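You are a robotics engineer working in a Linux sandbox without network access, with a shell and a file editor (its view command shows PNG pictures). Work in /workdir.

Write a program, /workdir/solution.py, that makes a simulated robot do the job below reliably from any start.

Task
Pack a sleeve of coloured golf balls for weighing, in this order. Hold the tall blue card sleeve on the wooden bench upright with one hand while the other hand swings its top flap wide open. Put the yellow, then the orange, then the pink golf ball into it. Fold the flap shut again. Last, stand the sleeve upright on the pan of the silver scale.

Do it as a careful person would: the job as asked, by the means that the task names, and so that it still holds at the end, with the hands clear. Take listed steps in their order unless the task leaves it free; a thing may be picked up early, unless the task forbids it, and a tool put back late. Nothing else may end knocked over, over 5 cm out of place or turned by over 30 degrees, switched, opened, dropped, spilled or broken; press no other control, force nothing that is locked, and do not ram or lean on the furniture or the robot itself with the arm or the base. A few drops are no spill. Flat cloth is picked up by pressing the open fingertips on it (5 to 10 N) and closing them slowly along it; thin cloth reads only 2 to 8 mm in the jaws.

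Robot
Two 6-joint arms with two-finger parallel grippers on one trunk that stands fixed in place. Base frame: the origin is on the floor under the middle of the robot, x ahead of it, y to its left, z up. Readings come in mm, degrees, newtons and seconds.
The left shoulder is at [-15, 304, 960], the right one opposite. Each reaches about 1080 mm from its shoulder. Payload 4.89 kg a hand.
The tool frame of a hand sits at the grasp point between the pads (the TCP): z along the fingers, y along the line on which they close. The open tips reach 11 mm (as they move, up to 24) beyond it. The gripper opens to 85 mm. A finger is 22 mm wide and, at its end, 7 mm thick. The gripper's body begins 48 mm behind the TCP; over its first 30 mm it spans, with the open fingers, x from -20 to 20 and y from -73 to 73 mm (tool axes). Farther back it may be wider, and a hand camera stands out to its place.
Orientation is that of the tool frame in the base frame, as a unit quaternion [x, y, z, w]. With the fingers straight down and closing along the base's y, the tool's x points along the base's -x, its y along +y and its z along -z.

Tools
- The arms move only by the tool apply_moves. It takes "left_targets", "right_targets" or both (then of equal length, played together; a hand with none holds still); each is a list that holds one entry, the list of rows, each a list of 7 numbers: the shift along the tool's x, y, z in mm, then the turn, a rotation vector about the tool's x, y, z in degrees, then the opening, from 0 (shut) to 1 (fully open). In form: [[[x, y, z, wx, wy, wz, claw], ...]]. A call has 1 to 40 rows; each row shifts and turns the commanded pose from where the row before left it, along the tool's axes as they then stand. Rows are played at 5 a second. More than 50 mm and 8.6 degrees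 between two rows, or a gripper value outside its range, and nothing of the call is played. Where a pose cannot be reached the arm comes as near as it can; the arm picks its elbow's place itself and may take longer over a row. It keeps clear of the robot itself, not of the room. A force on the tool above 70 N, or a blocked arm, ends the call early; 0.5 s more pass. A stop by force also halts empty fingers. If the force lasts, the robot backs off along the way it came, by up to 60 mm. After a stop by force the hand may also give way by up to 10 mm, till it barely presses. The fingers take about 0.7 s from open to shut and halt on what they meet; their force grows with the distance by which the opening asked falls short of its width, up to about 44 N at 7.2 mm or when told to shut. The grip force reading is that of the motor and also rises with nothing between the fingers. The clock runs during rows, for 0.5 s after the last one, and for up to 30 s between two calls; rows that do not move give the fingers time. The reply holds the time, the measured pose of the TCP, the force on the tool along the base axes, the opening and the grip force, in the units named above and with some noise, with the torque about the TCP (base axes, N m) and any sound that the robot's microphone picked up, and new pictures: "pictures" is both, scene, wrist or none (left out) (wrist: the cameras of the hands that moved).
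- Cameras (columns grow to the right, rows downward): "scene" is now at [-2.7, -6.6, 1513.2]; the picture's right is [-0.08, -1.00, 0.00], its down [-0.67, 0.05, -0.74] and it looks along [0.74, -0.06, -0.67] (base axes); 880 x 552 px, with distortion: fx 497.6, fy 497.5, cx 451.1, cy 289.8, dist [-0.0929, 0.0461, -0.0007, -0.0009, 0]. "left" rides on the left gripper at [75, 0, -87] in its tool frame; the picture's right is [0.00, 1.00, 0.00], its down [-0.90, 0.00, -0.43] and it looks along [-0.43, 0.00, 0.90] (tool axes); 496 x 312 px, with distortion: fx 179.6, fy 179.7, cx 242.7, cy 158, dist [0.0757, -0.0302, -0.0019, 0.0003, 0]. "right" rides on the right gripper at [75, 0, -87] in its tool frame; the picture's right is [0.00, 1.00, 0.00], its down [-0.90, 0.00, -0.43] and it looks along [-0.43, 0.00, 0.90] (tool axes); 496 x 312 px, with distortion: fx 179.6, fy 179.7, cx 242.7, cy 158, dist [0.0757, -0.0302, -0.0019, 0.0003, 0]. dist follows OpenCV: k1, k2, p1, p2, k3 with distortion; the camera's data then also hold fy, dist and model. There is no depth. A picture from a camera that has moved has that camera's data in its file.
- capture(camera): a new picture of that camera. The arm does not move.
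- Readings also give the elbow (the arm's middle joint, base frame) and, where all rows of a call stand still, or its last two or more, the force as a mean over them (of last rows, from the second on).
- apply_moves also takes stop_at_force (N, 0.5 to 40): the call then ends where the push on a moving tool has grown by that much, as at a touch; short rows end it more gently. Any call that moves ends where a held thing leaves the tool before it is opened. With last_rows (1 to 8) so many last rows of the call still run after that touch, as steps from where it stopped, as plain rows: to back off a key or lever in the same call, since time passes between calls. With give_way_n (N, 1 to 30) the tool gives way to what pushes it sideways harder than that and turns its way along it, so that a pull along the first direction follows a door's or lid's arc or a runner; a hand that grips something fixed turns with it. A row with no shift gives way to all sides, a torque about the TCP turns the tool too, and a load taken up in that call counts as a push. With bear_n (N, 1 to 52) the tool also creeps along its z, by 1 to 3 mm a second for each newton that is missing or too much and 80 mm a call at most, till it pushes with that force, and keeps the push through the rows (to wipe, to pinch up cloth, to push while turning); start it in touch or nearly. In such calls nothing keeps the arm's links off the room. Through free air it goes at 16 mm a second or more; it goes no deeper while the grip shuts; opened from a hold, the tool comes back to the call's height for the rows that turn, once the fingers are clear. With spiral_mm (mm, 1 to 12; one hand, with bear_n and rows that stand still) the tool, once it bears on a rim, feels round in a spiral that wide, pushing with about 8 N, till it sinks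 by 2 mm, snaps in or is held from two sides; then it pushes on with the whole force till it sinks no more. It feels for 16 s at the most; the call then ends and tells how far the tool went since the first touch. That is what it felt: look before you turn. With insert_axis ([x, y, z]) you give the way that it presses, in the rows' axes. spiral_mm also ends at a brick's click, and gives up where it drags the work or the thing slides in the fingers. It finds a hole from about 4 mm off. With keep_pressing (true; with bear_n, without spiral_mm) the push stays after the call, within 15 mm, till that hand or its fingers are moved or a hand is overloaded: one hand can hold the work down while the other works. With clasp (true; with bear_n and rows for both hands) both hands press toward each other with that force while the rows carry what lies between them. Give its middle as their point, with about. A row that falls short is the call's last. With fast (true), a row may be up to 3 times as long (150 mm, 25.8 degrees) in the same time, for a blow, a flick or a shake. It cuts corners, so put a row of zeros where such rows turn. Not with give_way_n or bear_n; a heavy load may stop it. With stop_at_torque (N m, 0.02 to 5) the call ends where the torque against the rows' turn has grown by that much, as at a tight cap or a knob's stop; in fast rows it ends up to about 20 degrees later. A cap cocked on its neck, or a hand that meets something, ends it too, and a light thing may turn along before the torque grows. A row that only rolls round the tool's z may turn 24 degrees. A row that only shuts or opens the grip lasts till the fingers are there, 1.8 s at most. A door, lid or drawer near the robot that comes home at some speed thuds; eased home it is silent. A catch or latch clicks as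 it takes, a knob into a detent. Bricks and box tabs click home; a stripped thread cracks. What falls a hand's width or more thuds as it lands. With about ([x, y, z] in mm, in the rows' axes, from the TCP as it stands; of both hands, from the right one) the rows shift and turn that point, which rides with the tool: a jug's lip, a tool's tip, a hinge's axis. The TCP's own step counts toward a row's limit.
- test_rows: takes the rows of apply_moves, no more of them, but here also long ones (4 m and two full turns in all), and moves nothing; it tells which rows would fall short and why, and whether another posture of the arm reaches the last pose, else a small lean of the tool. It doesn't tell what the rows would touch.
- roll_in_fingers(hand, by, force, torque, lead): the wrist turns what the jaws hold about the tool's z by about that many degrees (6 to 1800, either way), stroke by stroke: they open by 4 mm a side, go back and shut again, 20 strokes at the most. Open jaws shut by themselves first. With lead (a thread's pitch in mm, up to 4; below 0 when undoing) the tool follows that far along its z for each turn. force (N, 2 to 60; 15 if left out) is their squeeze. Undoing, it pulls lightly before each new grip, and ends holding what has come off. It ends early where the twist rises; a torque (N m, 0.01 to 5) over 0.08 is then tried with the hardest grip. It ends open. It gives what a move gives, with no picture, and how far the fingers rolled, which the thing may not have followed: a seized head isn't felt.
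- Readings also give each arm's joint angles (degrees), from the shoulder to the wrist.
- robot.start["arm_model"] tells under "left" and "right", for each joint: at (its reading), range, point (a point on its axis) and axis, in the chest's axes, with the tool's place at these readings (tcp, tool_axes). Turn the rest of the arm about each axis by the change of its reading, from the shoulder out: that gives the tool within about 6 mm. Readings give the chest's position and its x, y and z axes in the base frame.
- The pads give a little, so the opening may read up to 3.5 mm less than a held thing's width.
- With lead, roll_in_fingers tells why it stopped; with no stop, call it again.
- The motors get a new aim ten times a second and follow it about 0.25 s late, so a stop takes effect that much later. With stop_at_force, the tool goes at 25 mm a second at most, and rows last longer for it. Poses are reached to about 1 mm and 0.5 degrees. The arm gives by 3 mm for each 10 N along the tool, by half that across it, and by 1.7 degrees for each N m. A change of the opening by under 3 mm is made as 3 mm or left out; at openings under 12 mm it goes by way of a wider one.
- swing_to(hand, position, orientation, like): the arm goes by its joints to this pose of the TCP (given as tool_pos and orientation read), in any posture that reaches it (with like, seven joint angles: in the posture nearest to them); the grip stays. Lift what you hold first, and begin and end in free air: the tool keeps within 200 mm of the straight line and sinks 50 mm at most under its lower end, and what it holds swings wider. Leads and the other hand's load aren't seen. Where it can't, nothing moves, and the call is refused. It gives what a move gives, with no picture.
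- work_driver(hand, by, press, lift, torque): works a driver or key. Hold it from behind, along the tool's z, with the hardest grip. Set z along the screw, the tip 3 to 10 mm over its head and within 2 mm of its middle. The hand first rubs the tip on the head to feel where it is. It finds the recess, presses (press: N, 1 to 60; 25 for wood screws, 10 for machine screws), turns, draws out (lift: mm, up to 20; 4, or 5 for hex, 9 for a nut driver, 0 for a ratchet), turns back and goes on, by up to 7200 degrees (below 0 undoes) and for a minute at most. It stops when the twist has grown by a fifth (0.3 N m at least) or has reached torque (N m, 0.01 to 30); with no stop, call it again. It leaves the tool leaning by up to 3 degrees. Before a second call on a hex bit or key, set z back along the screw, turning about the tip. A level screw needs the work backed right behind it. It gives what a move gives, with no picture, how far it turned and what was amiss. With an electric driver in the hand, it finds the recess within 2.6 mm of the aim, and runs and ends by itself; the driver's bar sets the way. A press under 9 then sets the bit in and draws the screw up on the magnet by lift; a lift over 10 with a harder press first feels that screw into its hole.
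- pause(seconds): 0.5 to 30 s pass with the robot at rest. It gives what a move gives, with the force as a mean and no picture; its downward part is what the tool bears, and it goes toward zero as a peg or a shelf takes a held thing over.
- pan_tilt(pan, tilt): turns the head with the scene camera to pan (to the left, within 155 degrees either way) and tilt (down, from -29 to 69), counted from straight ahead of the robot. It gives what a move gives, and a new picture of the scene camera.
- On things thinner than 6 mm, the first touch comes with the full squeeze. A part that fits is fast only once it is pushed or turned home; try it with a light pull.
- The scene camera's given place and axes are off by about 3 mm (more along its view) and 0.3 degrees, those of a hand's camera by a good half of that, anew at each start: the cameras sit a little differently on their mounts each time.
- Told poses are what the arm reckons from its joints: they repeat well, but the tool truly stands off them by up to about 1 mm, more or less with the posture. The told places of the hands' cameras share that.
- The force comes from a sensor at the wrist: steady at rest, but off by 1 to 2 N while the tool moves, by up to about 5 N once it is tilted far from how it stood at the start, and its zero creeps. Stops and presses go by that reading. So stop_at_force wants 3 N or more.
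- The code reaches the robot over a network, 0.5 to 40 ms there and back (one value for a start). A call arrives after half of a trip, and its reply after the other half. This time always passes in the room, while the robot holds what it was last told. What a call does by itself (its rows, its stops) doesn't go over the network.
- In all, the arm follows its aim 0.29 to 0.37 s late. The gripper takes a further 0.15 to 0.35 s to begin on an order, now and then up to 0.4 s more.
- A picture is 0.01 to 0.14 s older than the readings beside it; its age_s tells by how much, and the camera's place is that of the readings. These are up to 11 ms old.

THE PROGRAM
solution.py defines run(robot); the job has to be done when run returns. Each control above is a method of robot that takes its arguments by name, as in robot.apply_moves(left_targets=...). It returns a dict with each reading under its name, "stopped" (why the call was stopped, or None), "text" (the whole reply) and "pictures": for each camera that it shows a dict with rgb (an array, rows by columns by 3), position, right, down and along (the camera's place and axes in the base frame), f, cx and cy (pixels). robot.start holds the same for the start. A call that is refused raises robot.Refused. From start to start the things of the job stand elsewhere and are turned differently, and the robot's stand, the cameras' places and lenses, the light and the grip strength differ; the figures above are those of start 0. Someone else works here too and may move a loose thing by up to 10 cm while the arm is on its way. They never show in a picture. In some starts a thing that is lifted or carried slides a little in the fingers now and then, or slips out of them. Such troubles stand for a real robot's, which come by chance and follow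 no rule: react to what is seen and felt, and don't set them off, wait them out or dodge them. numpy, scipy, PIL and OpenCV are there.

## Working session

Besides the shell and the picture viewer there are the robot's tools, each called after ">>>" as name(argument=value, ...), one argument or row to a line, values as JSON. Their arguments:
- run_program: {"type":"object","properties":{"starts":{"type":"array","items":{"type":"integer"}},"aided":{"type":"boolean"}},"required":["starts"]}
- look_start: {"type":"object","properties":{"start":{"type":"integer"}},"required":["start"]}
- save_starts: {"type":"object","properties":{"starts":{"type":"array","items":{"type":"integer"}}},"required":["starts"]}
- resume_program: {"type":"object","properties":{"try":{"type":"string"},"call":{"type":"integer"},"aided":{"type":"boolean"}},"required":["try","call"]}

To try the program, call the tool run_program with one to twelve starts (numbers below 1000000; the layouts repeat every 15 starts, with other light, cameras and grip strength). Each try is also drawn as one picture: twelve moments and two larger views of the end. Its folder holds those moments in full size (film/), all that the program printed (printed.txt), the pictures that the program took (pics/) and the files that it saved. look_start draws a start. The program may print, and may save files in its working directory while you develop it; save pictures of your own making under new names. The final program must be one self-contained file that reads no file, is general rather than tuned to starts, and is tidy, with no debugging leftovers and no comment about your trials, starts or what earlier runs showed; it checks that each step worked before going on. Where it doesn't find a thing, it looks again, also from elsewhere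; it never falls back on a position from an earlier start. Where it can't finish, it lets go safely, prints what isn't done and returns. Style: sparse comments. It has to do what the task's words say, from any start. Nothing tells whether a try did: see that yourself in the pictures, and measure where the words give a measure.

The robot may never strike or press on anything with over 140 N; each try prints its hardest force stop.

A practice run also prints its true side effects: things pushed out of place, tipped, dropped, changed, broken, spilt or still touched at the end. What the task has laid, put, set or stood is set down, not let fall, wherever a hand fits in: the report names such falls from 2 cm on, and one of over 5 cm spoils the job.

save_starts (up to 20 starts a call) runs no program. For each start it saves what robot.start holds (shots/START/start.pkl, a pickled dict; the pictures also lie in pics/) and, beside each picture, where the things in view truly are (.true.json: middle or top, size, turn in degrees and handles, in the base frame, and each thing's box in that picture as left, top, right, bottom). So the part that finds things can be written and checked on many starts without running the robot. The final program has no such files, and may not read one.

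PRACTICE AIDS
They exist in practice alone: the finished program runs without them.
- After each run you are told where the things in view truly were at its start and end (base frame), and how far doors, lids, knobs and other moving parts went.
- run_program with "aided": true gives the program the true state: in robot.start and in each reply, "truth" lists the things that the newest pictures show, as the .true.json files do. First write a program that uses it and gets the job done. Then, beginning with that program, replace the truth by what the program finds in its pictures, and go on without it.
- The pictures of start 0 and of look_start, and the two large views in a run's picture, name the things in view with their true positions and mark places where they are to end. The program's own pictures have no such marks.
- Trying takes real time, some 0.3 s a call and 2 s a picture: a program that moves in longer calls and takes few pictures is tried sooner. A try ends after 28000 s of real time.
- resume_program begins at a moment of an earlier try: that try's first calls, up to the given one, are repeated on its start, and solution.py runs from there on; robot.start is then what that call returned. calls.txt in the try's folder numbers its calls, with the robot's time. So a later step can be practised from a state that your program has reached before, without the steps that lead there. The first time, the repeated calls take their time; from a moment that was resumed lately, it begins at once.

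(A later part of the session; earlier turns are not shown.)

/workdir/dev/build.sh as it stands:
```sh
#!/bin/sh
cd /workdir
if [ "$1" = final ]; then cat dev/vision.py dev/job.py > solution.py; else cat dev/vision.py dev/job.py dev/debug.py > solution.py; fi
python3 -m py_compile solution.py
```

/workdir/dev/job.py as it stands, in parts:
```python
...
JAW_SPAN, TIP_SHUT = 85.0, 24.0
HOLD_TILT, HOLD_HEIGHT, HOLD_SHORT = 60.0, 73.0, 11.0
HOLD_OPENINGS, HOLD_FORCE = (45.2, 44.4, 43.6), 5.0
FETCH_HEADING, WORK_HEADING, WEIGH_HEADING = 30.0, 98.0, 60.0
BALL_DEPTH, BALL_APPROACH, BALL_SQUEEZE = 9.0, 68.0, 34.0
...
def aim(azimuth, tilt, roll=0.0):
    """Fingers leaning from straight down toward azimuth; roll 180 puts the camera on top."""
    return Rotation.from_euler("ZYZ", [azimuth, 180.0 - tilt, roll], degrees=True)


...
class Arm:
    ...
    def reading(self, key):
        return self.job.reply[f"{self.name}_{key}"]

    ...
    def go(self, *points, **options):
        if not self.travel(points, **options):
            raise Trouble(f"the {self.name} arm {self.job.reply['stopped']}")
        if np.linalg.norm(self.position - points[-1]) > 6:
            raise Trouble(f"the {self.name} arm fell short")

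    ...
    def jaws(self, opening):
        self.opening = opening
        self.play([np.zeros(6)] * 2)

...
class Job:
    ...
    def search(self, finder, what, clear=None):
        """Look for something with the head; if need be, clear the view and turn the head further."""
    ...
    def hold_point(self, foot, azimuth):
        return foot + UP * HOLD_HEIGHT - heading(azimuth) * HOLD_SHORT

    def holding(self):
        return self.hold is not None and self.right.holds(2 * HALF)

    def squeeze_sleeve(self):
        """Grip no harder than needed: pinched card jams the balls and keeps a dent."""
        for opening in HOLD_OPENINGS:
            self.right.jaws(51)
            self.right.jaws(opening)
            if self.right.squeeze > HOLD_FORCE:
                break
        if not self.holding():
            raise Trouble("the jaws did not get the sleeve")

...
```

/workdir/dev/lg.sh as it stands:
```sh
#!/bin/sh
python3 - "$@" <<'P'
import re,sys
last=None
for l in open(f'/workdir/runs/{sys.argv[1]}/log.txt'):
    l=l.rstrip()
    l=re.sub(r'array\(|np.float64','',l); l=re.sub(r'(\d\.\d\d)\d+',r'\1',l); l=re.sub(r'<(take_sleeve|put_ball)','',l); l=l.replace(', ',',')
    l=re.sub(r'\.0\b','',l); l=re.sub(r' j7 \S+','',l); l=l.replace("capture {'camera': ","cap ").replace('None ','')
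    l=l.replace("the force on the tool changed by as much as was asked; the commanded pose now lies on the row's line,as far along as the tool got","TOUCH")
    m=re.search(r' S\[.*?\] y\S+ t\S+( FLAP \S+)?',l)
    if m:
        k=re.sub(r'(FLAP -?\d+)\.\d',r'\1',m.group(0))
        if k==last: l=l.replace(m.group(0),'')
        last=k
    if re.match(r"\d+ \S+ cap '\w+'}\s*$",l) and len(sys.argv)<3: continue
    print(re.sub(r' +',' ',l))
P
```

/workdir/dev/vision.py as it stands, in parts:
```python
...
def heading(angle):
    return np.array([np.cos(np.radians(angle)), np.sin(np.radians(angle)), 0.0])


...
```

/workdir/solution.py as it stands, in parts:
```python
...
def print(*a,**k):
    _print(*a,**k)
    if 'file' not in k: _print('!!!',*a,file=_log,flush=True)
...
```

View /tmp/a.png

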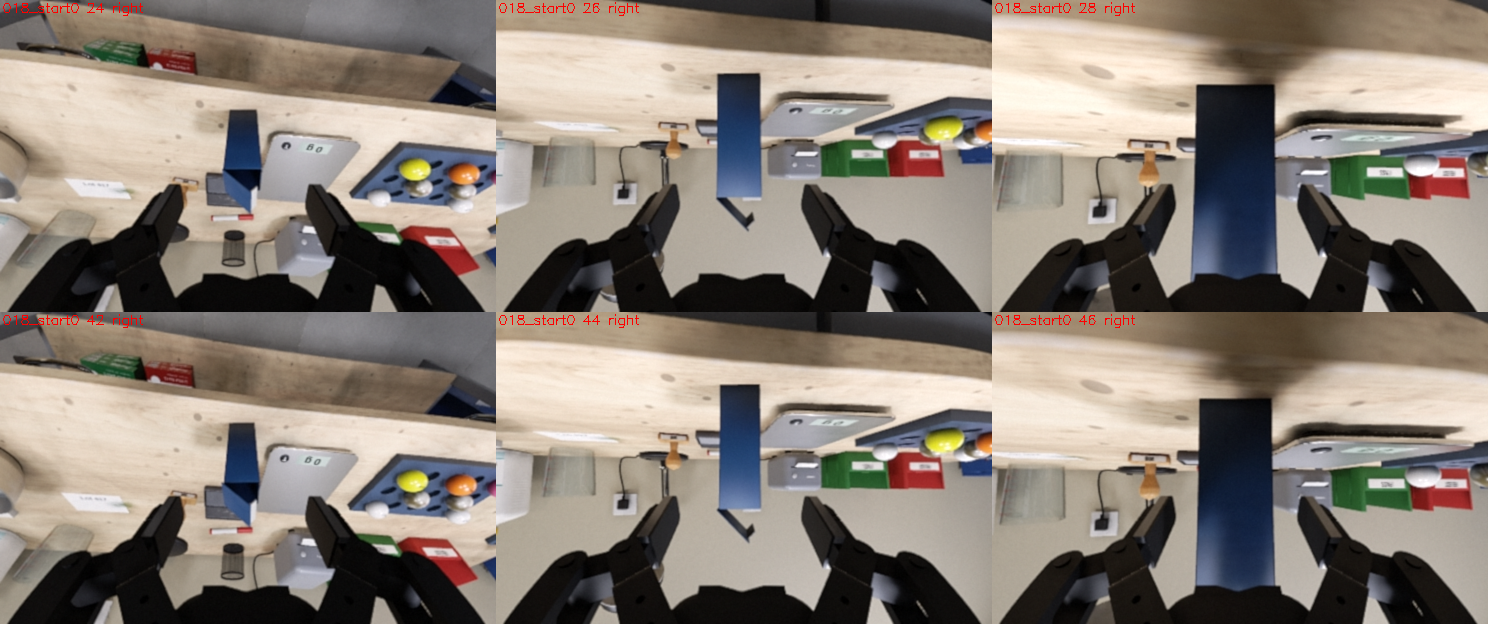

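```bash
cd /workdir; grep -n "HOLD_OPENING" dev/job_v1.py | head -2; cat > dev/xg.py <<'E'
import numpy as np
SEQ=eval(open('/workdir/dev/seq.txt').read()) if False else __SEQ__
def run(robot):
    out=[]
    for k,rows in enumerate(SEQ):
        rows=rows if isinstance(rows,list) else [rows]*2
        r=robot.apply_moves(right_targets=[[x if isinstance(x,list) else [0,0,0,0,0,0,x/85] for x in rows]])
        if r['right_finger_force']>0.4 or 'heard' in r['text'] or r['stopped']:
            out.append(f"{k}:{rows[-1]}>{r['right_grip_width']}/{r['right_finger_force']}")
        if 'crack' in r['text']:
            out.append('CRACK'); break
    print(' '.join(out))
E
cat > dev/xg.sh <<'E'
#!/bin/sh
python3 - "$1" <<'P'
import sys
s=open('/workdir/dev/xg.py').read().replace("eval(open('/workdir/dev/seq.txt').read()) if False else __SEQ__",sys.argv[1])
open('/workdir/solution.py','w').write(s)
P
E
chmod +x dev/xg.sh; dev/xg.sh "[45.2,51]*25"
```

```text
7:HOLD_TILT, HOLD_HEIGHT, HOLD_SHORT, HOLD_OPENING = 60.0, 73.0, 11.0, 41.5
130:        return 43.0 < self.right.width < 50.0 and self.right.opening == HOLD_OPENING
```

>>> resume_program(
  try="018_start0",
  call=29,
)

```text
start 0: the program ran to its end; ended at 52 s after 1 calls; force stops 0; side effects: sleeve broken; picture: runs/019_start0/film.png
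truly, at the start (base frame, mm): ball sleeve middle [642.0, -273.0, 966.0], turned -82.0 degrees; sleeve end flap middle [638.0, -273.0, 1052.0], turned to 44.8 degrees (shut 0.0, open 150.0); golf ball middle [669.0, 78.0, 935.0], turned -100.0 degrees; golf ball middle [669.0, 180.0, 935.0], turned -110.0 degrees; golf ball middle [669.0, 283.0, 935.0], turned -79.0 degrees; kitchen scale pan top [758.0, -120.0, 918.0], turned -90.0 degrees; golf ball middle [720.0, 129.0, 935.0], turned -107.0 degrees
truly, at the end (base frame, mm): ball sleeve middle [623.0, -260.0, 966.0], turned 8.0 degrees; sleeve end flap middle [623.0, -263.0, 1052.0], turned to 44.6 degrees (shut 0.0, open 150.0); golf ball middle [669.0, 78.0, 935.0], turned -100.0 degrees; golf ball middle [669.0, 180.0, 935.0], turned -110.0 degrees; golf ball middle [669.0, 283.0, 935.0], turned -79.0 degrees; kitchen scale pan top [758.0, -120.0, 918.0], turned -90.0 degrees; kitchen scale tare button middle [654.0, -175.0, 919.0], slid to -0.0 (shut 0.0, open 2.0); kitchen scale middle [740.0, -120.0, 909.0], turned -90.0 degrees; ink pad middle [845.0, -275.0, 908.0], turned -90.0 degrees; rubber stamp middle [820.0, -380.0, 939.0], turned -99.0 degrees; marker pen middle [980.0, -250.0, 909.0], turned 102.0 degrees; golf ball middle [771.0, 78.0, 935.0], turned -112.0 degrees; label printer power button middle [940.0, -49.0, 983.0], slid to -0.0 (shut 0.0, open 2.0); sphere case hook middle [653.0, 494.0, 930.0], turned to 0.0 degrees (shut 0.0, open 60.0); sphere case lid middle [698.0, 460.0, 957.0], turned to -0.0 degrees (shut 0.0, open 110.0); golf ball middle [720.0, 129.0, 935.0], turned -107.0 degrees
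truly, parts that move: sleeve end flap turns from 0 (shut) to 150 (open) degrees: 44.8 at the start, 44.6 to 44.8 on the way, 44.6 at the end; sphere case hook turns from 0 (shut) to 60 (open) degrees: 0 at the start, 0 to 0 on the way, 0 at the end; sphere case lid turns from 0 (shut) to 110 (open) degrees: -0 at the start, -0 to -0 on the way, -0 at the end; tester lever turns from 0 (shut) to 55 (open) degrees: -0 at the start, -0 to -0 on the way, -0 at the end; kitchen scale tare button slides from 0 (shut) to 2 (open) mm: -0 at the start, -0 to -0 on the way, -0 at the end; label printer power button slides from 0 (shut) to 2 (open) mm: -0 at the start, -0 to -0 on the way, -0 at the end; right test bench drawer slides from 0 (shut) to 415 (open) mm: 0 at the start, 0 to 0 on the way, 0 at the end
0:45.2>47.9/0.1 CRACK
```

```bash
cd /workdir; dev/xg.sh "[41.5,51]+[45.2,51]*25"
```

```text
(no output)
```

>>> resume_program(
  try="018_start0",
  call=29,
)

```text
start 0: the program ran to its end; ended at 55 s after 3 calls; force stops 0; side effects: sleeve broken; picture: runs/020_start0/film.png
truly, at the start (base frame, mm): ball sleeve middle [642.0, -273.0, 966.0], turned -82.0 degrees; sleeve end flap middle [638.0, -273.0, 1052.0], turned to 44.8 degrees (shut 0.0, open 150.0); golf ball middle [669.0, 78.0, 935.0], turned -100.0 degrees; golf ball middle [669.0, 180.0, 935.0], turned -110.0 degrees; golf ball middle [669.0, 283.0, 935.0], turned -79.0 degrees; kitchen scale pan top [758.0, -120.0, 918.0], turned -90.0 degrees; golf ball middle [720.0, 129.0, 935.0], turned -107.0 degrees
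truly, at the end (base frame, mm): ball sleeve middle [623.0, -260.0, 966.0], turned 8.0 degrees; sleeve end flap middle [623.0, -263.0, 1052.0], turned to 44.6 degrees (shut 0.0, open 150.0); golf ball middle [669.0, 78.0, 935.0], turned -100.0 degrees; golf ball middle [669.0, 180.0, 935.0], turned -110.0 degrees; golf ball middle [669.0, 283.0, 935.0], turned -79.0 degrees; kitchen scale pan top [758.0, -120.0, 918.0], turned -90.0 degrees; kitchen scale tare button middle [654.0, -175.0, 919.0], slid to -0.0 (shut 0.0, open 2.0); kitchen scale middle [740.0, -120.0, 909.0], turned -90.0 degrees; ink pad middle [845.0, -275.0, 908.0], turned -90.0 degrees; rubber stamp middle [820.0, -380.0, 939.0], turned -99.0 degrees; marker pen middle [980.0, -250.0, 909.0], turned 102.0 degrees; golf ball middle [771.0, 78.0, 935.0], turned -112.0 degrees; label printer power button middle [940.0, -49.0, 983.0], slid to -0.0 (shut 0.0, open 2.0); sphere case hook middle [653.0, 494.0, 930.0], turned to 0.0 degrees (shut 0.0, open 60.0); sphere case lid middle [698.0, 460.0, 957.0], turned to -0.0 degrees (shut 0.0, open 110.0); golf ball middle [720.0, 129.0, 935.0], turned -107.0 degrees
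truly, parts that move: sleeve end flap turns from 0 (shut) to 150 (open) degrees: 44.8 at the start, 44.6 to 44.8 on the way, 44.6 at the end; kitchen scale tare button slides from 0 (shut) to 2 (open) mm: -0 at the start, -0 to -0 on the way, -0 at the end; label printer power button slides from 0 (shut) to 2 (open) mm: -0 at the start, -0 to -0 on the way, -0 at the end; sphere case hook turns from 0 (shut) to 60 (open) degrees: 0 at the start, 0 to 0 on the way, 0 at the end; sphere case lid turns from 0 (shut) to 110 (open) degrees: -0 at the start, -0 to -0 on the way, -0 at the end
0:41.5>45.9/20.1 2:45.2>48.7/0.1 CRACK
```

```bash
cd /workdir; dev/xg.sh "[x for c in (42.5,43,43.5,44,44.5) for o in (50,51,51.5,52,53,54,55,56,58,60,65,85) for x in (o,c)][1:]"
```

```text
(no output)
```

>>> resume_program(
  try="018_start0",
  call=29,
)

```text
start 0: the program ran to its end; ended at 210 s after 103 calls; force stops 0; side effects: sleeve broken; picture: runs/021_start0/film.png
truly, at the start (base frame, mm): ball sleeve middle [642.0, -273.0, 966.0], turned -82.0 degrees; sleeve end flap middle [638.0, -273.0, 1052.0], turned to 44.8 degrees (shut 0.0, open 150.0); golf ball middle [669.0, 78.0, 935.0], turned -100.0 degrees; golf ball middle [669.0, 180.0, 935.0], turned -110.0 degrees; golf ball middle [669.0, 283.0, 935.0], turned -79.0 degrees; kitchen scale pan top [758.0, -120.0, 918.0], turned -90.0 degrees; golf ball middle [720.0, 129.0, 935.0], turned -107.0 degrees
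truly, at the end (base frame, mm): ball sleeve middle [630.0, -259.0, 966.0], turned 8.0 degrees; sleeve end flap middle [630.0, -261.0, 1050.0], turned to 38.3 degrees (shut 0.0, open 150.0); golf ball middle [669.0, 78.0, 935.0], turned -100.0 degrees; golf ball middle [669.0, 180.0, 935.0], turned -110.0 degrees; golf ball middle [669.0, 283.0, 935.0], turned -79.0 degrees; kitchen scale pan top [758.0, -120.0, 918.0], turned -90.0 degrees; kitchen scale tare button middle [654.0, -175.0, 919.0], slid to -0.0 (shut 0.0, open 2.0); kitchen scale middle [740.0, -120.0, 909.0], turned -90.0 degrees; ink pad middle [845.0, -275.0, 908.0], turned -90.0 degrees; rubber stamp middle [820.0, -380.0, 939.0], turned -99.0 degrees; marker pen middle [980.0, -250.0, 909.0], turned 102.0 degrees; golf ball middle [771.0, 78.0, 935.0], turned -112.0 degrees; label printer power button middle [940.0, -49.0, 983.0], slid to -0.0 (shut 0.0, open 2.0); sphere case hook middle [653.0, 494.0, 930.0], turned to 0.0 degrees (shut 0.0, open 60.0); sphere case lid middle [698.0, 460.0, 957.0], turned to -0.0 degrees (shut 0.0, open 110.0); golf ball middle [720.0, 129.0, 935.0], turned -107.0 degrees
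truly, parts that move: sleeve end flap turns from 0 (shut) to 150 (open) degrees: 44.8 at the start, 38.3 to 44.8 on the way, 38.3 at the end; kitchen scale tare button slides from 0 (shut) to 2 (open) mm: -0 at the start, -0 to -0 on the way, -0 at the end; label printer power button slides from 0 (shut) to 2 (open) mm: -0 at the start, -0 to -0 on the way, -0 at the end; sphere case hook turns from 0 (shut) to 60 (open) degrees: 0 at the start, 0 to 0 on the way, 0 at the end; sphere case lid turns from 0 (shut) to 110 (open) degrees: -0 at the start, -0 to -0 on the way, -0 at the end
0:42.5>45.9/15.8 2:42.5>45.9/15.6 4:42.5>45.9/15.3 6:42.5>45.9/15.2 8:42.5>45.9/15.3 10:42.5>45.9/14.7 12:42.5>45.9/14.7 14:42.5>45.9/15.6 16:42.5>45.9/14.9 18:42.5>45.9/15.7 20:42.5>45.9/15.1 22:42.5>45.9/14.0 24:43>45.9/11.9 26:43>45.9/12.1 28:43>45.9/12.1 30:43>45.9/11.8 32:43>45.9/11.8 34:43>45.9/11.9 36:43>45.9/12.2 38:43>45.9/11.9 40:43>45.9/12.1 42:43>45.9/11.8 44:43>45.9/12.7 46:43>45.9/10.3 48:43.5>45.9/9.4 50:43.5>46.5/8.8 52:43.5>46.5/8.6 54:43.5>46.5/9.2 56:43.5>46.5/8.1 58:43.5>46.5/8.2 60:43.5>46.5/9.0 62:43.5>46.5/7.8 64:43.5>46.5/8.3 66:43.5>46.5/8.8 68:43.5>46.5/8.6 70:43.5>45.9/9.0 72:44>45.9/9.4 74:44>45.9/10.4 76:44>45.9/10.4 78:44>45.9/10.9 80:44>46.5/6.6 82:44>46.5/7.9 84:44>46.5/8.9 86:44>46.5/8.5 88:44>46.5/8.6 90:44>45.9/9.7 92:44>45.9/10.4 94:44>46.5/7.8 96:44.5>46.5/5.4 98:44.5>46.5/9.6 100:44.5>46.5/5.9 102:44.5>47.9/0.1 CRACK
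```

```bash
cd /workdir; for r in runs/01[1-4]*; do echo -n "$(basename $r): "; grep "jaws<grasp_sleeve" $r/log.txt | grep -o "w4[0-9.]*/[0-9.]*" | tr '\n' ' '; grep -o "right \[[^]]*\] F\[[^]]*\] w4[0-9.]*/[0-9.]*" $r/log.txt | tail -1 | grep -o "w4.*"; done
```

```text
011_start1: w45.2/15.8 w45.6/15.5 w46.2/18.5
012_start0: w45.9/20.7 w47.3/25.0
012_start2: w45.9/13.7 w46.9/17.1
012_start3: w46.1/15.7 w46.8/18.4
012_start4: w46.0/15.1 w46.8/22.2
012_start5: w46.0/15.0 w46.8/17.5
012_start6: w46.0/10.8 w46.8/13.0
013_start10: w45.9/12.8 w46.8/15.7
013_start11: w46.0/17.7 w46.8/19.9
013_start12: w46.0/17.8 w46.7/21.4
013_start13: w46.5/12.7 w46.8/14.6
013_start14: w46.1/17.5 w46.7/25.7
013_start15: w46.5/10.5 w46.8/13.1
013_start16: w46.0/12.7 w46.0/13.6 w46.9/16.3
013_start17: w45.9/11.4 w46.9/14.0
013_start8: w45.6/19.0 w46.8/22.9
013_start9: w46.1/14.0 w46.8/15.5
014_start22: w45.9/12.1 w46.8/16.2
014_start37: w45.1/19.1 w46.4/23.3
014_start48: w46.1/13.7 w46.8/16.7
014_start59: w45.6/19.5 w46.7/23.3
014_start64: w44.8/17.7 w44.8/18.1
014_start71: w45.9/13.5 w46.8/15.3
```

```bash
cd /workdir; head -3 runs/017_start64/calls.txt; grep -n "jaws<grasp_sleeve" runs/014_start64/log.txt runs/013_start15/log.txt | cut -c1-150; cat > dev/x2.py <<'E'

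def run(robot):
    job=Job(robot); a=job.right; rng=np.random.default_rng(1); out=[]
    p=a.position; z=Rotation.from_quat(a.reading('orientation')).apply([0,0,1]); az=np.degrees(np.arctan2(z[1],z[0]))
    for k in range(90):
        a.go(p+heading(az+90)*rng.uniform(-2,2)+heading(az)*0.15*k,rotation=aim(az+rng.uniform(-3,3),60),opening=60)
        a.jaws(rng.uniform(52,56)); a.jaws(42.8); out.append((a.width,a.squeeze))
        if 'crack' in job.reply['text']: print('CRACK',k); break
        a.jaws(60)
    o=np.array(out); print(len(o),np.percentile(o,[0,10,50,90,100],axis=0).T, o[:6].T, o[-6:].T)
E
cat dev/vision.py dev/job.py dev/x2.py > solution.py
```

```text
1 3.3 s apply_moves
2 4.3 s pan_tilt
3 6.0 s pan_tilt
runs/014_start64/log.txt:19:11 18.0 jaws<grasp_sleeve<take_sleeve right [582.4, -396.9, 973.4] F[-0.8, -0.4, -1.6] w54.0/0.1 j7 -59.1  
runs/014_start64/log.txt:20:12 19.8 jaws<grasp_sleeve<take_sleeve right [582.3, -396.9, 973.5] F[-0.9, -0.3, -1.6] w44.8/17.7 j7 -59.1  
runs/013_start15/log.txt:19:11 19.3 jaws<grasp_sleeve<take_sleeve right [641.4, -281.0, 973.0] F[0.8, 1.3, 1.5] w54.0/0.1 j7 -134.5   S[642.0, -273.0,
runs/013_start15/log.txt:20:12 20.6 jaws<grasp_sleeve<take_sleeve right [641.4, -281.1, 973.1] F[1.1, 1.1, 1.9] w46.5/10.5 j7 -134.5   S[641.0, -273.0
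```

>>> resume_program(
  try="014_start64",
  call=11,
)

```text
start 64: the program ran to its end; ended at 504 s after 360 calls; force stops 0; side effects: none; picture: runs/022_start64/film.png
truly, at the start (base frame, mm): ball sleeve middle [592.0, -391.0, 966.0], turned 36.0 degrees; sleeve end flap middle [594.0, -394.0, 1052.0], turned to 44.8 degrees (shut 0.0, open 150.0); golf ball middle [619.0, 78.0, 935.0], turned -100.0 degrees; golf ball middle [619.0, 180.0, 935.0], turned -110.0 degrees; golf ball middle [619.0, 283.0, 935.0], turned -79.0 degrees; kitchen scale pan top [708.0, -120.0, 918.0], turned -90.0 degrees
truly, at the end (base frame, mm): ball sleeve middle [620.0, -368.0, 966.0], turned 33.0 degrees; sleeve end flap middle [619.0, -366.0, 1044.0], turned to 23.3 degrees (shut 0.0, open 150.0); golf ball middle [619.0, 78.0, 935.0], turned -100.0 degrees; golf ball middle [619.0, 180.0, 935.0], turned -110.0 degrees; golf ball middle [619.0, 283.0, 935.0], turned -79.0 degrees; kitchen scale pan top [708.0, -120.0, 918.0], turned -90.0 degrees; rubber stamp middle [770.0, -380.0, 939.0], turned -99.0 degrees; kitchen scale tare button middle [604.0, -175.0, 919.0], slid to -0.0 (shut 0.0, open 2.0); ink pad middle [795.0, -275.0, 908.0], turned -90.0 degrees; kitchen scale middle [690.0, -120.0, 909.0], turned -90.0 degrees; right test bench drawer middle [715.0, -604.0, 777.0], slid to 0.0 (shut 0.0, open 415.0); index card middle [830.0, -600.0, 900.0], turned 90.0 degrees; sphere case hook middle [603.0, 494.0, 930.0], turned to 0.0 degrees (shut 0.0, open 60.0); tester lever middle [725.0, 630.0, 1183.0], turned to -0.0 degrees (shut 0.0, open 55.0); steel wash bowl middle [690.0, -740.0, 938.0], turned 90.0 degrees; sphere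 case lid middle [648.0, 460.0, 957.0], turned to -0.0 degrees (shut 0.0, open 110.0)
truly, parts that move: sleeve end flap turns from 0 (shut) to 150 (open) degrees: 44.8 at the start, 23.3 to 44.9 on the way, 23.3 at the end; kitchen scale tare button slides from 0 (shut) to 2 (open) mm: -0 at the start, -0 to -0 on the way, -0 at the end; right test bench drawer slides from 0 (shut) to 415 (open) mm: 0 at the start, 0 to 0 on the way, 0 at the end; sphere case hook turns from 0 (shut) to 60 (open) degrees: 0 at the start, 0 to 0 on the way, 0 at the end; tester lever turns from 0 (shut) to 55 (open) degrees: -0 at the start, -0 to -0 on the way, -0 at the end; sphere case lid turns from 0 (shut) to 110 (open) degrees: -0 at the start, -0 to -0 on the way, -0 at the end
90 [[45.2  45.2  45.6  46.   46.4 ]
 [ 9.5  10.2  11.45 15.2  17.3 ]] [[46.  46.  46.  46.  46.  46.4]
 [15.  14.7 15.2 15.5 16.8 17.3]] [[46.  45.6 45.6 45.6 45.2 46. ]
 [14.6 11.3 10.9 11.9 10.8 15.1]]
```

>>> resume_program(
  try="013_start15",
  call=11,
)

```text
start 15: the program ran to its end; ended at 507 s after 360 calls; force stops 0; side effects: none; picture: runs/023_start15/film.png
truly, at the start (base frame, mm): ball sleeve middle [642.0, -273.0, 966.0], turned -82.0 degrees; sleeve end flap middle [638.0, -273.0, 1052.0], turned to 44.8 degrees (shut 0.0, open 150.0); golf ball middle [669.0, 78.0, 935.0], turned -100.0 degrees; golf ball middle [669.0, 180.0, 935.0], turned -110.0 degrees; golf ball middle [669.0, 283.0, 935.0], turned -79.0 degrees; kitchen scale pan top [758.0, -120.0, 918.0], turned -90.0 degrees; kitchen scale tare button middle [654.0, -175.0, 919.0], slid to -0.0 (shut 0.0, open 2.0); kitchen scale middle [740.0, -120.0, 909.0], turned -90.0 degrees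; golf ball middle [720.0, 129.0, 935.0], turned -107.0 degrees
truly, at the end (base frame, mm): ball sleeve middle [634.0, -237.0, 966.0], turned -84.0 degrees; sleeve end flap middle [635.0, -237.0, 1044.0], turned to 23.8 degrees (shut 0.0, open 150.0); golf ball middle [669.0, 78.0, 935.0], turned -100.0 degrees; golf ball middle [669.0, 180.0, 935.0], turned -110.0 degrees; golf ball middle [669.0, 283.0, 935.0], turned -79.0 degrees; kitchen scale pan top [758.0, -120.0, 918.0], turned -90.0 degrees; kitchen scale tare button middle [654.0, -175.0, 919.0], slid to -0.0 (shut 0.0, open 2.0); kitchen scale middle [740.0, -120.0, 909.0], turned -90.0 degrees; ink pad middle [845.0, -275.0, 908.0], turned -90.0 degrees; rubber stamp middle [820.0, -380.0, 939.0], turned -99.0 degrees; marker pen middle [980.0, -250.0, 909.0], turned 102.0 degrees; golf ball middle [771.0, 78.0, 935.0], turned -112.0 degrees; label printer power button middle [940.0, -49.0, 983.0], slid to -0.0 (shut 0.0, open 2.0); sphere case hook middle [653.0, 494.0, 930.0], turned to 0.0 degrees (shut 0.0, open 60.0); sphere case lid middle [698.0, 460.0, 957.0], turned to -0.0 degrees (shut 0.0, open 110.0); golf ball middle [720.0, 129.0, 935.0], turned -107.0 degrees
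truly, parts that move: sleeve end flap turns from 0 (shut) to 150 (open) degrees: 44.8 at the start, 23.8 to 45.2 on the way, 23.8 at the end; kitchen scale tare button slides from 0 (shut) to 2 (open) mm: -0 at the start, -0 to -0 on the way, -0 at the end; sphere case hook turns from 0 (shut) to 60 (open) degrees: 0 at the start, 0 to 0 on the way, 0 at the end; sphere case lid turns from 0 (shut) to 110 (open) degrees: -0 at the start, -0 to -0 on the way, -0 at the end; tester lever turns from 0 (shut) to 55 (open) degrees: -0 at the start, -0 to -0 on the way, -0 at the end; right test bench drawer slides from 0 (shut) to 415 (open) mm: 0 at the start, 0 to 0 on the way, 0 at the end; label printer power button slides from 0 (shut) to 2 (open) mm: -0 at the start, -0 to -0 on the way, -0 at the end
90 [[46.5  46.5  46.5  46.8  47.1 ]
 [ 7.    7.39  7.7   8.1   9.8 ]] [[46.5 46.5 46.5 46.5 46.5 46.5]
 [ 7.   7.2  7.4  7.7  8.2  7.8]] [[46.8 46.8 46.5 46.5 46.5 46.8]
 [ 7.5  7.6  7.8  7.7  7.5  8.1]]
```

```bash
cd /workdir; python3 - <<'E'
s=open('dev/job.py').read()
s=s.replace('''HOLD_TILT, HOLD_HEIGHT, HOLD_SHORT = 60.0, 73.0, 11.0
HOLD_OPENINGS, HOLD_FORCE = (45.2, 44.4, 43.6), 5.0
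''','''HOLD_TILT, HOLD_HEIGHT, HOLD_SHORT, HOLD_OPENING = 60.0, 73.0, 11.0, 42.8
''')
s=s.replace('''        """Grip no harder than needed: pinched card jams the balls and keeps a dent."""
        for opening in HOLD_OPENINGS:
            self.right.jaws(51)
            self.right.jaws(opening)
            if self.right.squeeze > HOLD_FORCE:
                break
        if not self.holding():
''','''        """A narrower opening pinches the balls' way; one close to the card's width drives in stiffly."""
        if self.right.opening != 54:
            self.right.jaws(54)
        self.right.jaws(HOLD_OPENING)
        if not self.holding():
''')
s=s.replace('''        self.right.jaws(51)
        self.right.go(self.hold_point(self.spot, self.hold), speed=30)''','''        self.right.jaws(54)
        self.right.go(self.hold_point(self.spot, self.hold), speed=30)''')
open('dev/job.py','w').write(s)
E
dev/build.sh
```

```text
(no output)
```

>>> run_program(
  starts=[0],
  aided=true,
)

```text
start 0: the program ran to its end; ended at 203 s after 126 calls; force stops 0; side effects: none; picture: runs/024_start0/film.png
truly, at the start (base frame, mm): ball sleeve middle [642.0, -273.0, 966.0], turned -82.0 degrees; sleeve end flap middle [638.0, -273.0, 1052.0], turned to 44.8 degrees (shut 0.0, open 150.0); golf ball middle [669.0, 78.0, 935.0], turned -100.0 degrees; golf ball middle [669.0, 180.0, 935.0], turned -110.0 degrees; golf ball middle [669.0, 283.0, 935.0], turned -79.0 degrees; kitchen scale pan top [758.0, -120.0, 918.0], turned -90.0 degrees; golf ball middle [720.0, 129.0, 935.0], turned -107.0 degrees
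truly, at the end (base frame, mm): ball sleeve middle [755.0, -118.0, 984.0], turned 60.0 degrees; sleeve end flap middle [752.0, -116.0, 1051.0], turned to -0.0 degrees (shut 0.0, open 150.0); kitchen scale pan top [758.0, -120.0, 918.0], turned -90.0 degrees; kitchen scale tare button middle [654.0, -175.0, 919.0], slid to -0.0 (shut 0.0, open 2.0); kitchen scale middle [740.0, -120.0, 909.0], turned -90.0 degrees; ink pad middle [845.0, -275.0, 908.0], turned -90.0 degrees; rubber stamp middle [820.0, -380.0, 939.0], turned -99.0 degrees; label printer power button middle [940.0, -49.0, 983.0], slid to -0.0 (shut 0.0, open 2.0); marker pen middle [980.0, -250.0, 909.0], turned 102.0 degrees; golf ball middle [771.0, 78.0, 935.0], turned -112.0 degrees; sphere case hook middle [653.0, 494.0, 930.0], turned to 0.0 degrees (shut 0.0, open 60.0); sphere case lid middle [698.0, 460.0, 957.0], turned to -0.0 degrees (shut 0.0, open 110.0); tester lever middle [775.0, 631.0, 1183.0], turned to -0.0 degrees (shut 0.0, open 55.0); golf ball middle [720.0, 129.0, 935.0], turned -107.0 degrees; reference sphere case middle [700.0, 460.0, 915.0], turned 90.0 degrees; label printer middle [1030.0, -20.0, 965.0], turned -94.0 degrees
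truly, parts that move: sleeve end flap turns from 0 (shut) to 150 (open) degrees: 44.8 at the start, -0 to 150 on the way, -0 at the end; sphere case hook turns from 0 (shut) to 60 (open) degrees: 0 at the start, 0 to 0 on the way, 0 at the end; sphere case lid turns from 0 (shut) to 110 (open) degrees: -0 at the start, -0 to -0 on the way, -0 at the end; tester lever turns from 0 (shut) to 55 (open) degrees: -0 at the start, -0 to -0 on the way, -0 at the end; kitchen scale tare button slides from 0 (shut) to 2 (open) mm: -0 at the start, -0 to -0 on the way, -0 at the end; label printer power button slides from 0 (shut) to 2 (open) mm: -0 at the start, -0 to -0 on the way, -0 at the end; right test bench drawer slides from 0 (shut) to 415 (open) mm: 0 at the start, 0 to 0 on the way, 0 at the end; left test bench drawer slides from 0 (shut) to 415 (open) mm: 0 at the start, 0 to 0 on the way, 0 at the end
```

```bash
cd /workdir; dev/lg.sh 024_start0 | cut -c1-200 | tail -n +28
```

```text
28 48.1 jaws<squeeze_sleeve right [611.9,-261.5,972.8] F[-1.6,-0.3,-1.7] w45.9/12 S[623,-260,967] y8 t0 FLAP 44.5
29 49.2 lift_sleeve<bring_sleeve right [612.3,-261.5,982.4] F[-1.7,-0.7,-2] w45.9/12.1 S[623,-260,976] y8 t0 FLAP 44.5
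 foot_level [] -> 912
31 54 shift_sleeve<bring_sleeve right [623.4,-271.7,982.8] F[0.3,-1.2,-1.1] w45.9/12 S[622,-261,977] y98 t1 FLAP 44.4
32 56 touch<stand_sleeve right [623.7,-271.8,973] F[0.6,-0.9,-0.2] w45.9/12.5 ["stopped in row 7 (right hand): TOUCH"] S[622,-261,967] y98 t0 FLAP 44.4
33 57.5 jaws right [623.6,-271.8,973] F[0,-0.8,-0.7] w54.3/0.1 S[623,-261,966] y98 t0 FLAP 44.4
34 58.6 take_sleeve right [623.6,-271.8,973] F[0.2,-0.8,-1.1] w54.3/0.1 
35 60.1 jaws<squeeze_sleeve right [623.6,-271.8,973] F[0.1,-0.6,-0.7] w45.9/11.9 S[622,-261,967] y98 t0 FLAP 44.3
36 64.5 view_sleeve<measure_sleeve left [603.6,-132.1,1091.7] F[-1.3,0.2,1.5] w85.1/0.1 
38 66.1 view_sleeve<measure_sleeve left [618.6,-236.3,1118.5] F[-1.4,0.5,1.4] w85.1/0 
40 69.1 open_flap left [579.9,-254.3,1110.5] F[-0.7,0.6,1.8] w0/34.8 
41 75.8 open_flap left [659.2,-243.6,1070] F[-1.7,-0.3,1.9] w0/34.2 S[622,-261,967] y98 t0 FLAP 150
42 77.7 open_flap left [619.6,-215.2,1119.3] F[-0.2,0.3,1.4] w0/35.1 
43 79.2 view_sleeve<open_flap left [604,-134.1,1093.3] F[-1.1,-0.3,1.3] w85.1/0 
45 80.8 view_sleeve<open_flap left [618.1,-238.4,1117.4] F[-1,0.2,1.1] w85.1/0 
 flap_angle [] -> 150
47 81.9 search<pick_ball pan_tilt {'pan': -5,'tilt': 42} 
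 ball_on_bench [] -> [671.6 80.7 931. ]
48 84.8 hover_over_ball<pick_ball left [671.2,81.3,1071.9] F[-0.6,-0.7,0.5] w68.3/0.1 B[720,232,935] B[771,283,935]
 ball_on_bench ['yellow'] -> [670. 78.9 934.4]
50 86.1 hover_over_ball<pick_ball left [670.3,78,994] F[0.2,0,0.2] w68.3/0.1 
 ball_on_bench ['yellow'] -> [670. 78.8 936.2]
52 87.3 pick_ball left [669.9,78.8,971.6] F[-0.1,0.7,0.7] w68.3/0.1 
53 89.2 touch<pick_ball left [670.3,78.9,945.1] F[-0.2,0.2,1.1] w68.3/0.2 
 ball_on_bench ['yellow'] -> [669.8 78.9 937.2]
55 91.7 jaws<pick_ball left [670.1,78.9,945.2] F[-0.1,-0.3,0.7] w42.3/33.8 
56 93.2 drop_ball left [670,78.9,992.6] F[0.7,0,-0.2] w42.3/34.2 B[670,78,984]
57 97.3 drop_ball left [613,-187.8,1088.9] F[-0.5,0.1,1.2] w42.3/34.2 B[614,-194,1082]
59 99.4 drop_ball left [621.2,-258,1082.6] F[-0.4,0.6,0.7] w42.3/34 B[622,-264,1076]
60 101.1 touch<drop_ball left [622.3,-257.2,1062.5] F[-0.4,0.3,0.7] w42.3/34.6 B[623,-263,1056]
61 102.6 jaws<drop_ball left [622.2,-257.2,1062.5] F[-0.3,0.4,1.2] w51.2/0.1 B[622,-261,923]
62 104 drop_ball left [621.6,-257.4,1082.5] F[-0.2,0.2,1.9] w51.2/0.1 
63 105 ball_on_top left [620.6,-253.2,1103.3] F[-0.4,0.3,2] w85.1/0.1 
 ball_at_mouth ['yellow'] -> False
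65 106.6 put_ball left [607.3,-153.8,1123.2] F[-0.4,0.5,1.5] w85.1/0.1 
 ball_on_bench ['yellow'] -> None
67 107.8 search<pick_ball pan_tilt {'pan': -5,'tilt': 42} 
 ball_on_bench [] -> [671.5 184.8 931. ]
68 110.7 hover_over_ball<pick_ball left [671.6,185.4,1072.7] F[0,-0.3,0.1] w68.3/0.1 
 ball_on_bench ['orange'] -> [670.4 182.2 933.2]
70 112 hover_over_ball<pick_ball left [670.8,182.1,992.2] F[0.4,0,0.4] w68.3/0.2 
 ball_on_bench ['orange'] -> [670.2 181.8 936. ]
72 113.2 pick_ball left [670.5,182.2,970.7] F[0.3,0,0.6] w68.3/0.1 
73 115.1 touch<pick_ball left [669.6,181.3,945.5] F[0.3,0.2,0.8] w68.3/0 
 ball_on_bench ['orange'] -> [669.7 182.6 936. ]
75 117.6 jaws<pick_ball left [669.4,181.3,945.7] F[-0.1,0.6,0.7] w42.3/41.4 
76 119.1 drop_ball left [669.3,181.2,993.1] F[0.2,0.3,-0.3] w42.3/41.2 B[669,180,983]
77 124.2 drop_ball left [612.7,-189.3,1086.7] F[-0.4,1,0.5] w42.3/41 B[613,-195,1079]
79 126.1 drop_ball left [621.9,-257.6,1083.1] F[-1,0.4,0.8] w42.3/41.2 
80 127.8 touch<drop_ball left [621.6,-257.7,1062.3] F[-0.6,0.2,0.9] w42.3/41.6 
81 130.3 jaws<drop_ball left [621.6,-257.8,1062.1] F[-0.6,0.2,1.3] w50.7/0.2 B[623,-260,965]
82 131.7 drop_ball left [621.9,-257.1,1083.3] F[-0.6,0.5,1.6] w50.7/0.1 
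83 132.8 ball_on_top left [621,-253.4,1102.9] F[-0.2,0,1.3] w85.1/0 
 ball_at_mouth ['orange'] -> False
85 134.3 put_ball left [607.3,-153.2,1123.3] F[-0.7,-0.3,0.9] w85.1/0 
 ball_on_bench ['orange'] -> None
87 135.5 search<pick_ball pan_tilt {'pan': -5,'tilt': 42} 
 ball_on_bench [] -> [671.2 288.1 931. ]
88 139 hover_over_ball<pick_ball left [671.8,288.2,1070] F[-0.2,-0.8,0.4] w68/0.2 
 ball_on_bench ['pink'] -> [670.5 283.3 937.9]
90 140.3 hover_over_ball<pick_ball left [669.9,283.6,997.8] F[0.6,-0.2,0.9] w68/0.1 
 ball_on_bench ['pink'] -> [670.3 283.7 936.8]
92 141.5 pick_ball left [670.8,283.3,971.8] F[-0.5,0.2,0.3] w68/0.1 
93 143.4 touch<pick_ball left [670,283.1,945.7] F[-0.2,0.3,0.9] w68/0.1 
 ball_on_bench ['pink'] -> [670.1 284.6 936.4]
95 145.8 jaws<pick_ball left [669.8,283.1,945.9] F[-0.2,0.3,1] w42.3/38 
96 147.3 drop_ball left [669.8,283.2,993.8] F[-0.2,-0.2,-0.7] w42.3/38.2 B[670,283,984]
97 153.5 drop_ball left [614.1,-187.3,1089.4] F[-0.9,-0.5,0.6] w42.3/37.9 
99 155.6 drop_ball left [621.8,-257.8,1082.9] F[-0.5,0.7,0.9] w42.3/37.5 
100 157.3 touch<drop_ball left [621.9,-257.9,1062.1] F[-0.7,0.2,1.3] w42.3/37.4 
101 158.8 jaws<drop_ball left [622,-257.9,1062] F[-0.4,0.6,1.6] w51.2/0 B[621,-262,1008]
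102 160.2 drop_ball left [621.7,-257.8,1082.7] F[-0.2,0.3,0.7] w51.2/0.1 
103 162 ball_on_top left [620.8,-253.2,1103.4] F[-1.2,0.7,1] w85.1/0.1 
 ball_at_mouth ['pink'] -> True
105 163.5 put_ball left [607.5,-153.5,1122.9] F[-1,-0.6,1.5] w85.1/0 
106 165 shut_flap left [698.1,-191.9,1116.5] F[-1.4,0.6,1.3] w0/35.2 
107 166.9 shut_flap left [703.3,-223.5,1032.9] F[-0.7,0.6,1.5] w0/35.3 
108 172.8 shut_flap left [615.1,-247,1069.2] F[-1.3,0.6,1.7] w0/35.2 S[622,-261,967] y98 t0 FLAP 18.7
109 175.6 touch<shut_flap left [614.2,-247,1057.9] F[-0.5,0.2,3.2] w0/33.7 ['heard: click',"stopped in row 11 (left hand): TOUCH"] S[622,-261,967] y98 t0 FLAP -0
110 177.7 shut_flap left [612.4,-193.8,1116.8] F[-0.7,0,1.3] w0/35.3 
111 179 view_sleeve<shut_flap left [603.9,-133.8,1093] F[-0.5,0.2,0.5] w85.1/0 
113 180.6 view_sleeve<shut_flap left [618.7,-238.9,1117.4] F[-1.3,0.1,1.6] w85.1/0 
 flap_angle [] -> 0
115 184.8 park<weigh left [399.1,469.9,1230.1] F[0.2,-0.4,-0.4] w85.1/0.1 
116 185.8 search<weigh pan_tilt {'pan': -5,'tilt': 42} 
 find_scale [] -> Scale(top=[ 736.,-118., 918.]),yaw=0)
117 188.2 lift_sleeve<weigh right [623.1,-271.9,1005.5] F[0,-0.9,-3.3] w46.8/17.2 S[622,-261,999] y98 t0 FLAP -0 B[621,-262,955] B[623,-260,998]
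 foot_level [] -> 936
119 191.5 shift_sleeve<weigh right [748.7,-127.8,1005.9] F[0.1,-0.6,-3.6] w46.8/17.2 S[754,-118,999] y60 t0 FLAP -0
 find_scale [] -> Scale(top=[ 736.,-118., 918.]),yaw=0)
121 194.7 touch<stand_sleeve right [749,-127.6,991.2] F[-0.6,-0.4,-0.9] w46.8/17.2 ["stopped in row 10 (right hand): TOUCH"] S[755,-118,985] y60 t0 FLAP -0
122 196.2 jaws<release_sleeve right [749,-127.6,991.2] F[-0.4,-1,-1.3] w54/0.2 S[755,-118,984] y60 t0 FLAP -0
123 197.7 jaws<release_sleeve right [748.7,-127.4,991] F[-0.1,-0.6,-1.2] w85.1/0.1 
124 200.6 release_sleeve<weigh right [683.3,-240.3,1141.7] F[-0.9,-0.7,-2.7] w85.1/0.1 
125 201.6 search<weigh pan_tilt {'pan': -5,'tilt': 42} 
 find_scale [] -> Scale(top=[ 736.,-118., 918.]),yaw=0)
126 203.3 search<weigh pan_tilt {'pan': -5,'tilt': 42} 
 find_sleeve [] -> Sleeve(foot=[ 751.5,-115.7, 918. ]),yaw=(59.82),flap=0,fit=(0.86))
```

View /workdir/runs/024_start0/film.png

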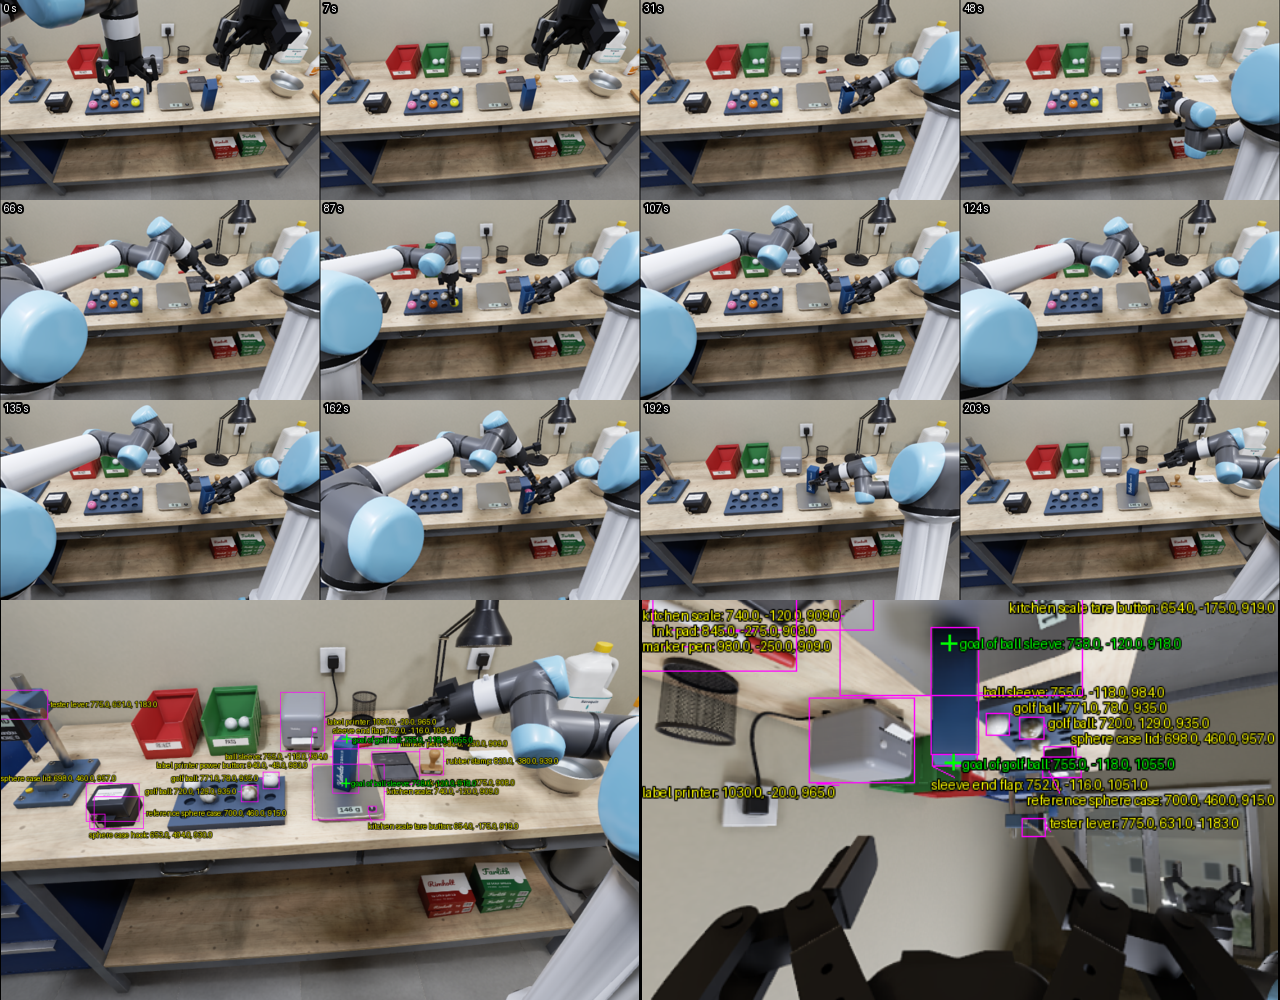

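```bash
cd /workdir; cat > dev/an.py <<'E'
import sys,re,numpy as np,glob
np.set_printoptions(precision=0,suppress=True,linewidth=200)
def nums(s): return np.array([float(x) for x in re.findall(r'-?\d+\.?\d*',s)])
for run in sorted(sum([glob.glob('/workdir/runs/'+a+'*') for a in sys.argv[1:]],[])):
    out=[]; S=None; gripped=False; ws=[]; rel=None; fl=[]
    for l in open(run+'/log.txt'):
        n=l.split()[0]
        if l.startswith('!!!'): out.append(l.strip()); continue
        m=re.search(r' S(\[.*?\]) y(\S+) t(\S+)',l)
        if m and not gripped:
            s=nums(m.group(1))
            if S is not None and np.linalg.norm(s-S)>4: out.append(f"sleeve moved at {n} {l.split()[2]} {S}->{s} y{m.group(2)}")
            S=s
        k=re.search(r'jaws<squeeze_sleeve.* w(4\S+)',l)
        if k: gripped=True; ws.append(k.group(1)); rel=None
        k=re.search(r' right (\[.*?\]) F.* w4',l)
        if k and m:
            d=nums(m.group(1))[2]-nums(k.group(1))[2]
            if rel is not None and abs(d-rel)>2.5: out.append(f"{n} sleeve slid {d-rel:.0f}")
            rel=d
        if m and float(m.group(3))>2: out.append(f"{n} tilt {m.group(3)}")
        if 'PAN' in l and n!='1': out.append(f"{n} "+re.search(r'PAN \[.*?\]',l).group(0))
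        if 'stopped' in l and 'as much as was asked' not in l: out.append(l.strip()[:330])
        if 'heard' in l and 'shut_flap' not in l: out.append(n+' '+l.split()[2][:14]+' '+re.search(r"heard[^']*",l).group(0)[7:])
        if 'flap_angle' in l: fl.append(l.split()[-1])
        m=re.match(r'(\d+) \S+ (\S+) left (\[.*?\]) F.* w(4[0-3]\.\d)',l)
        if m:
            p=nums(m.group(3)); bs=[nums(b) for b in re.findall(r' B(\[.*?\])',l)]
            bs=[b-p for b in bs if 12.5<np.linalg.norm(b-p)<30]
            if bs: out.append(f"{m.group(1)}:ball{bs[0]}w{m.group(4)}")
    print(run.split('/')[-1],*ws,'flap',*fl,'|',' | '.join(out))
E
python3 dev/an.py 024
```

```text
024_start0 45.9/12.4 45.9/12.0 45.9/11.9 flap 150.0 0.0 | 
```

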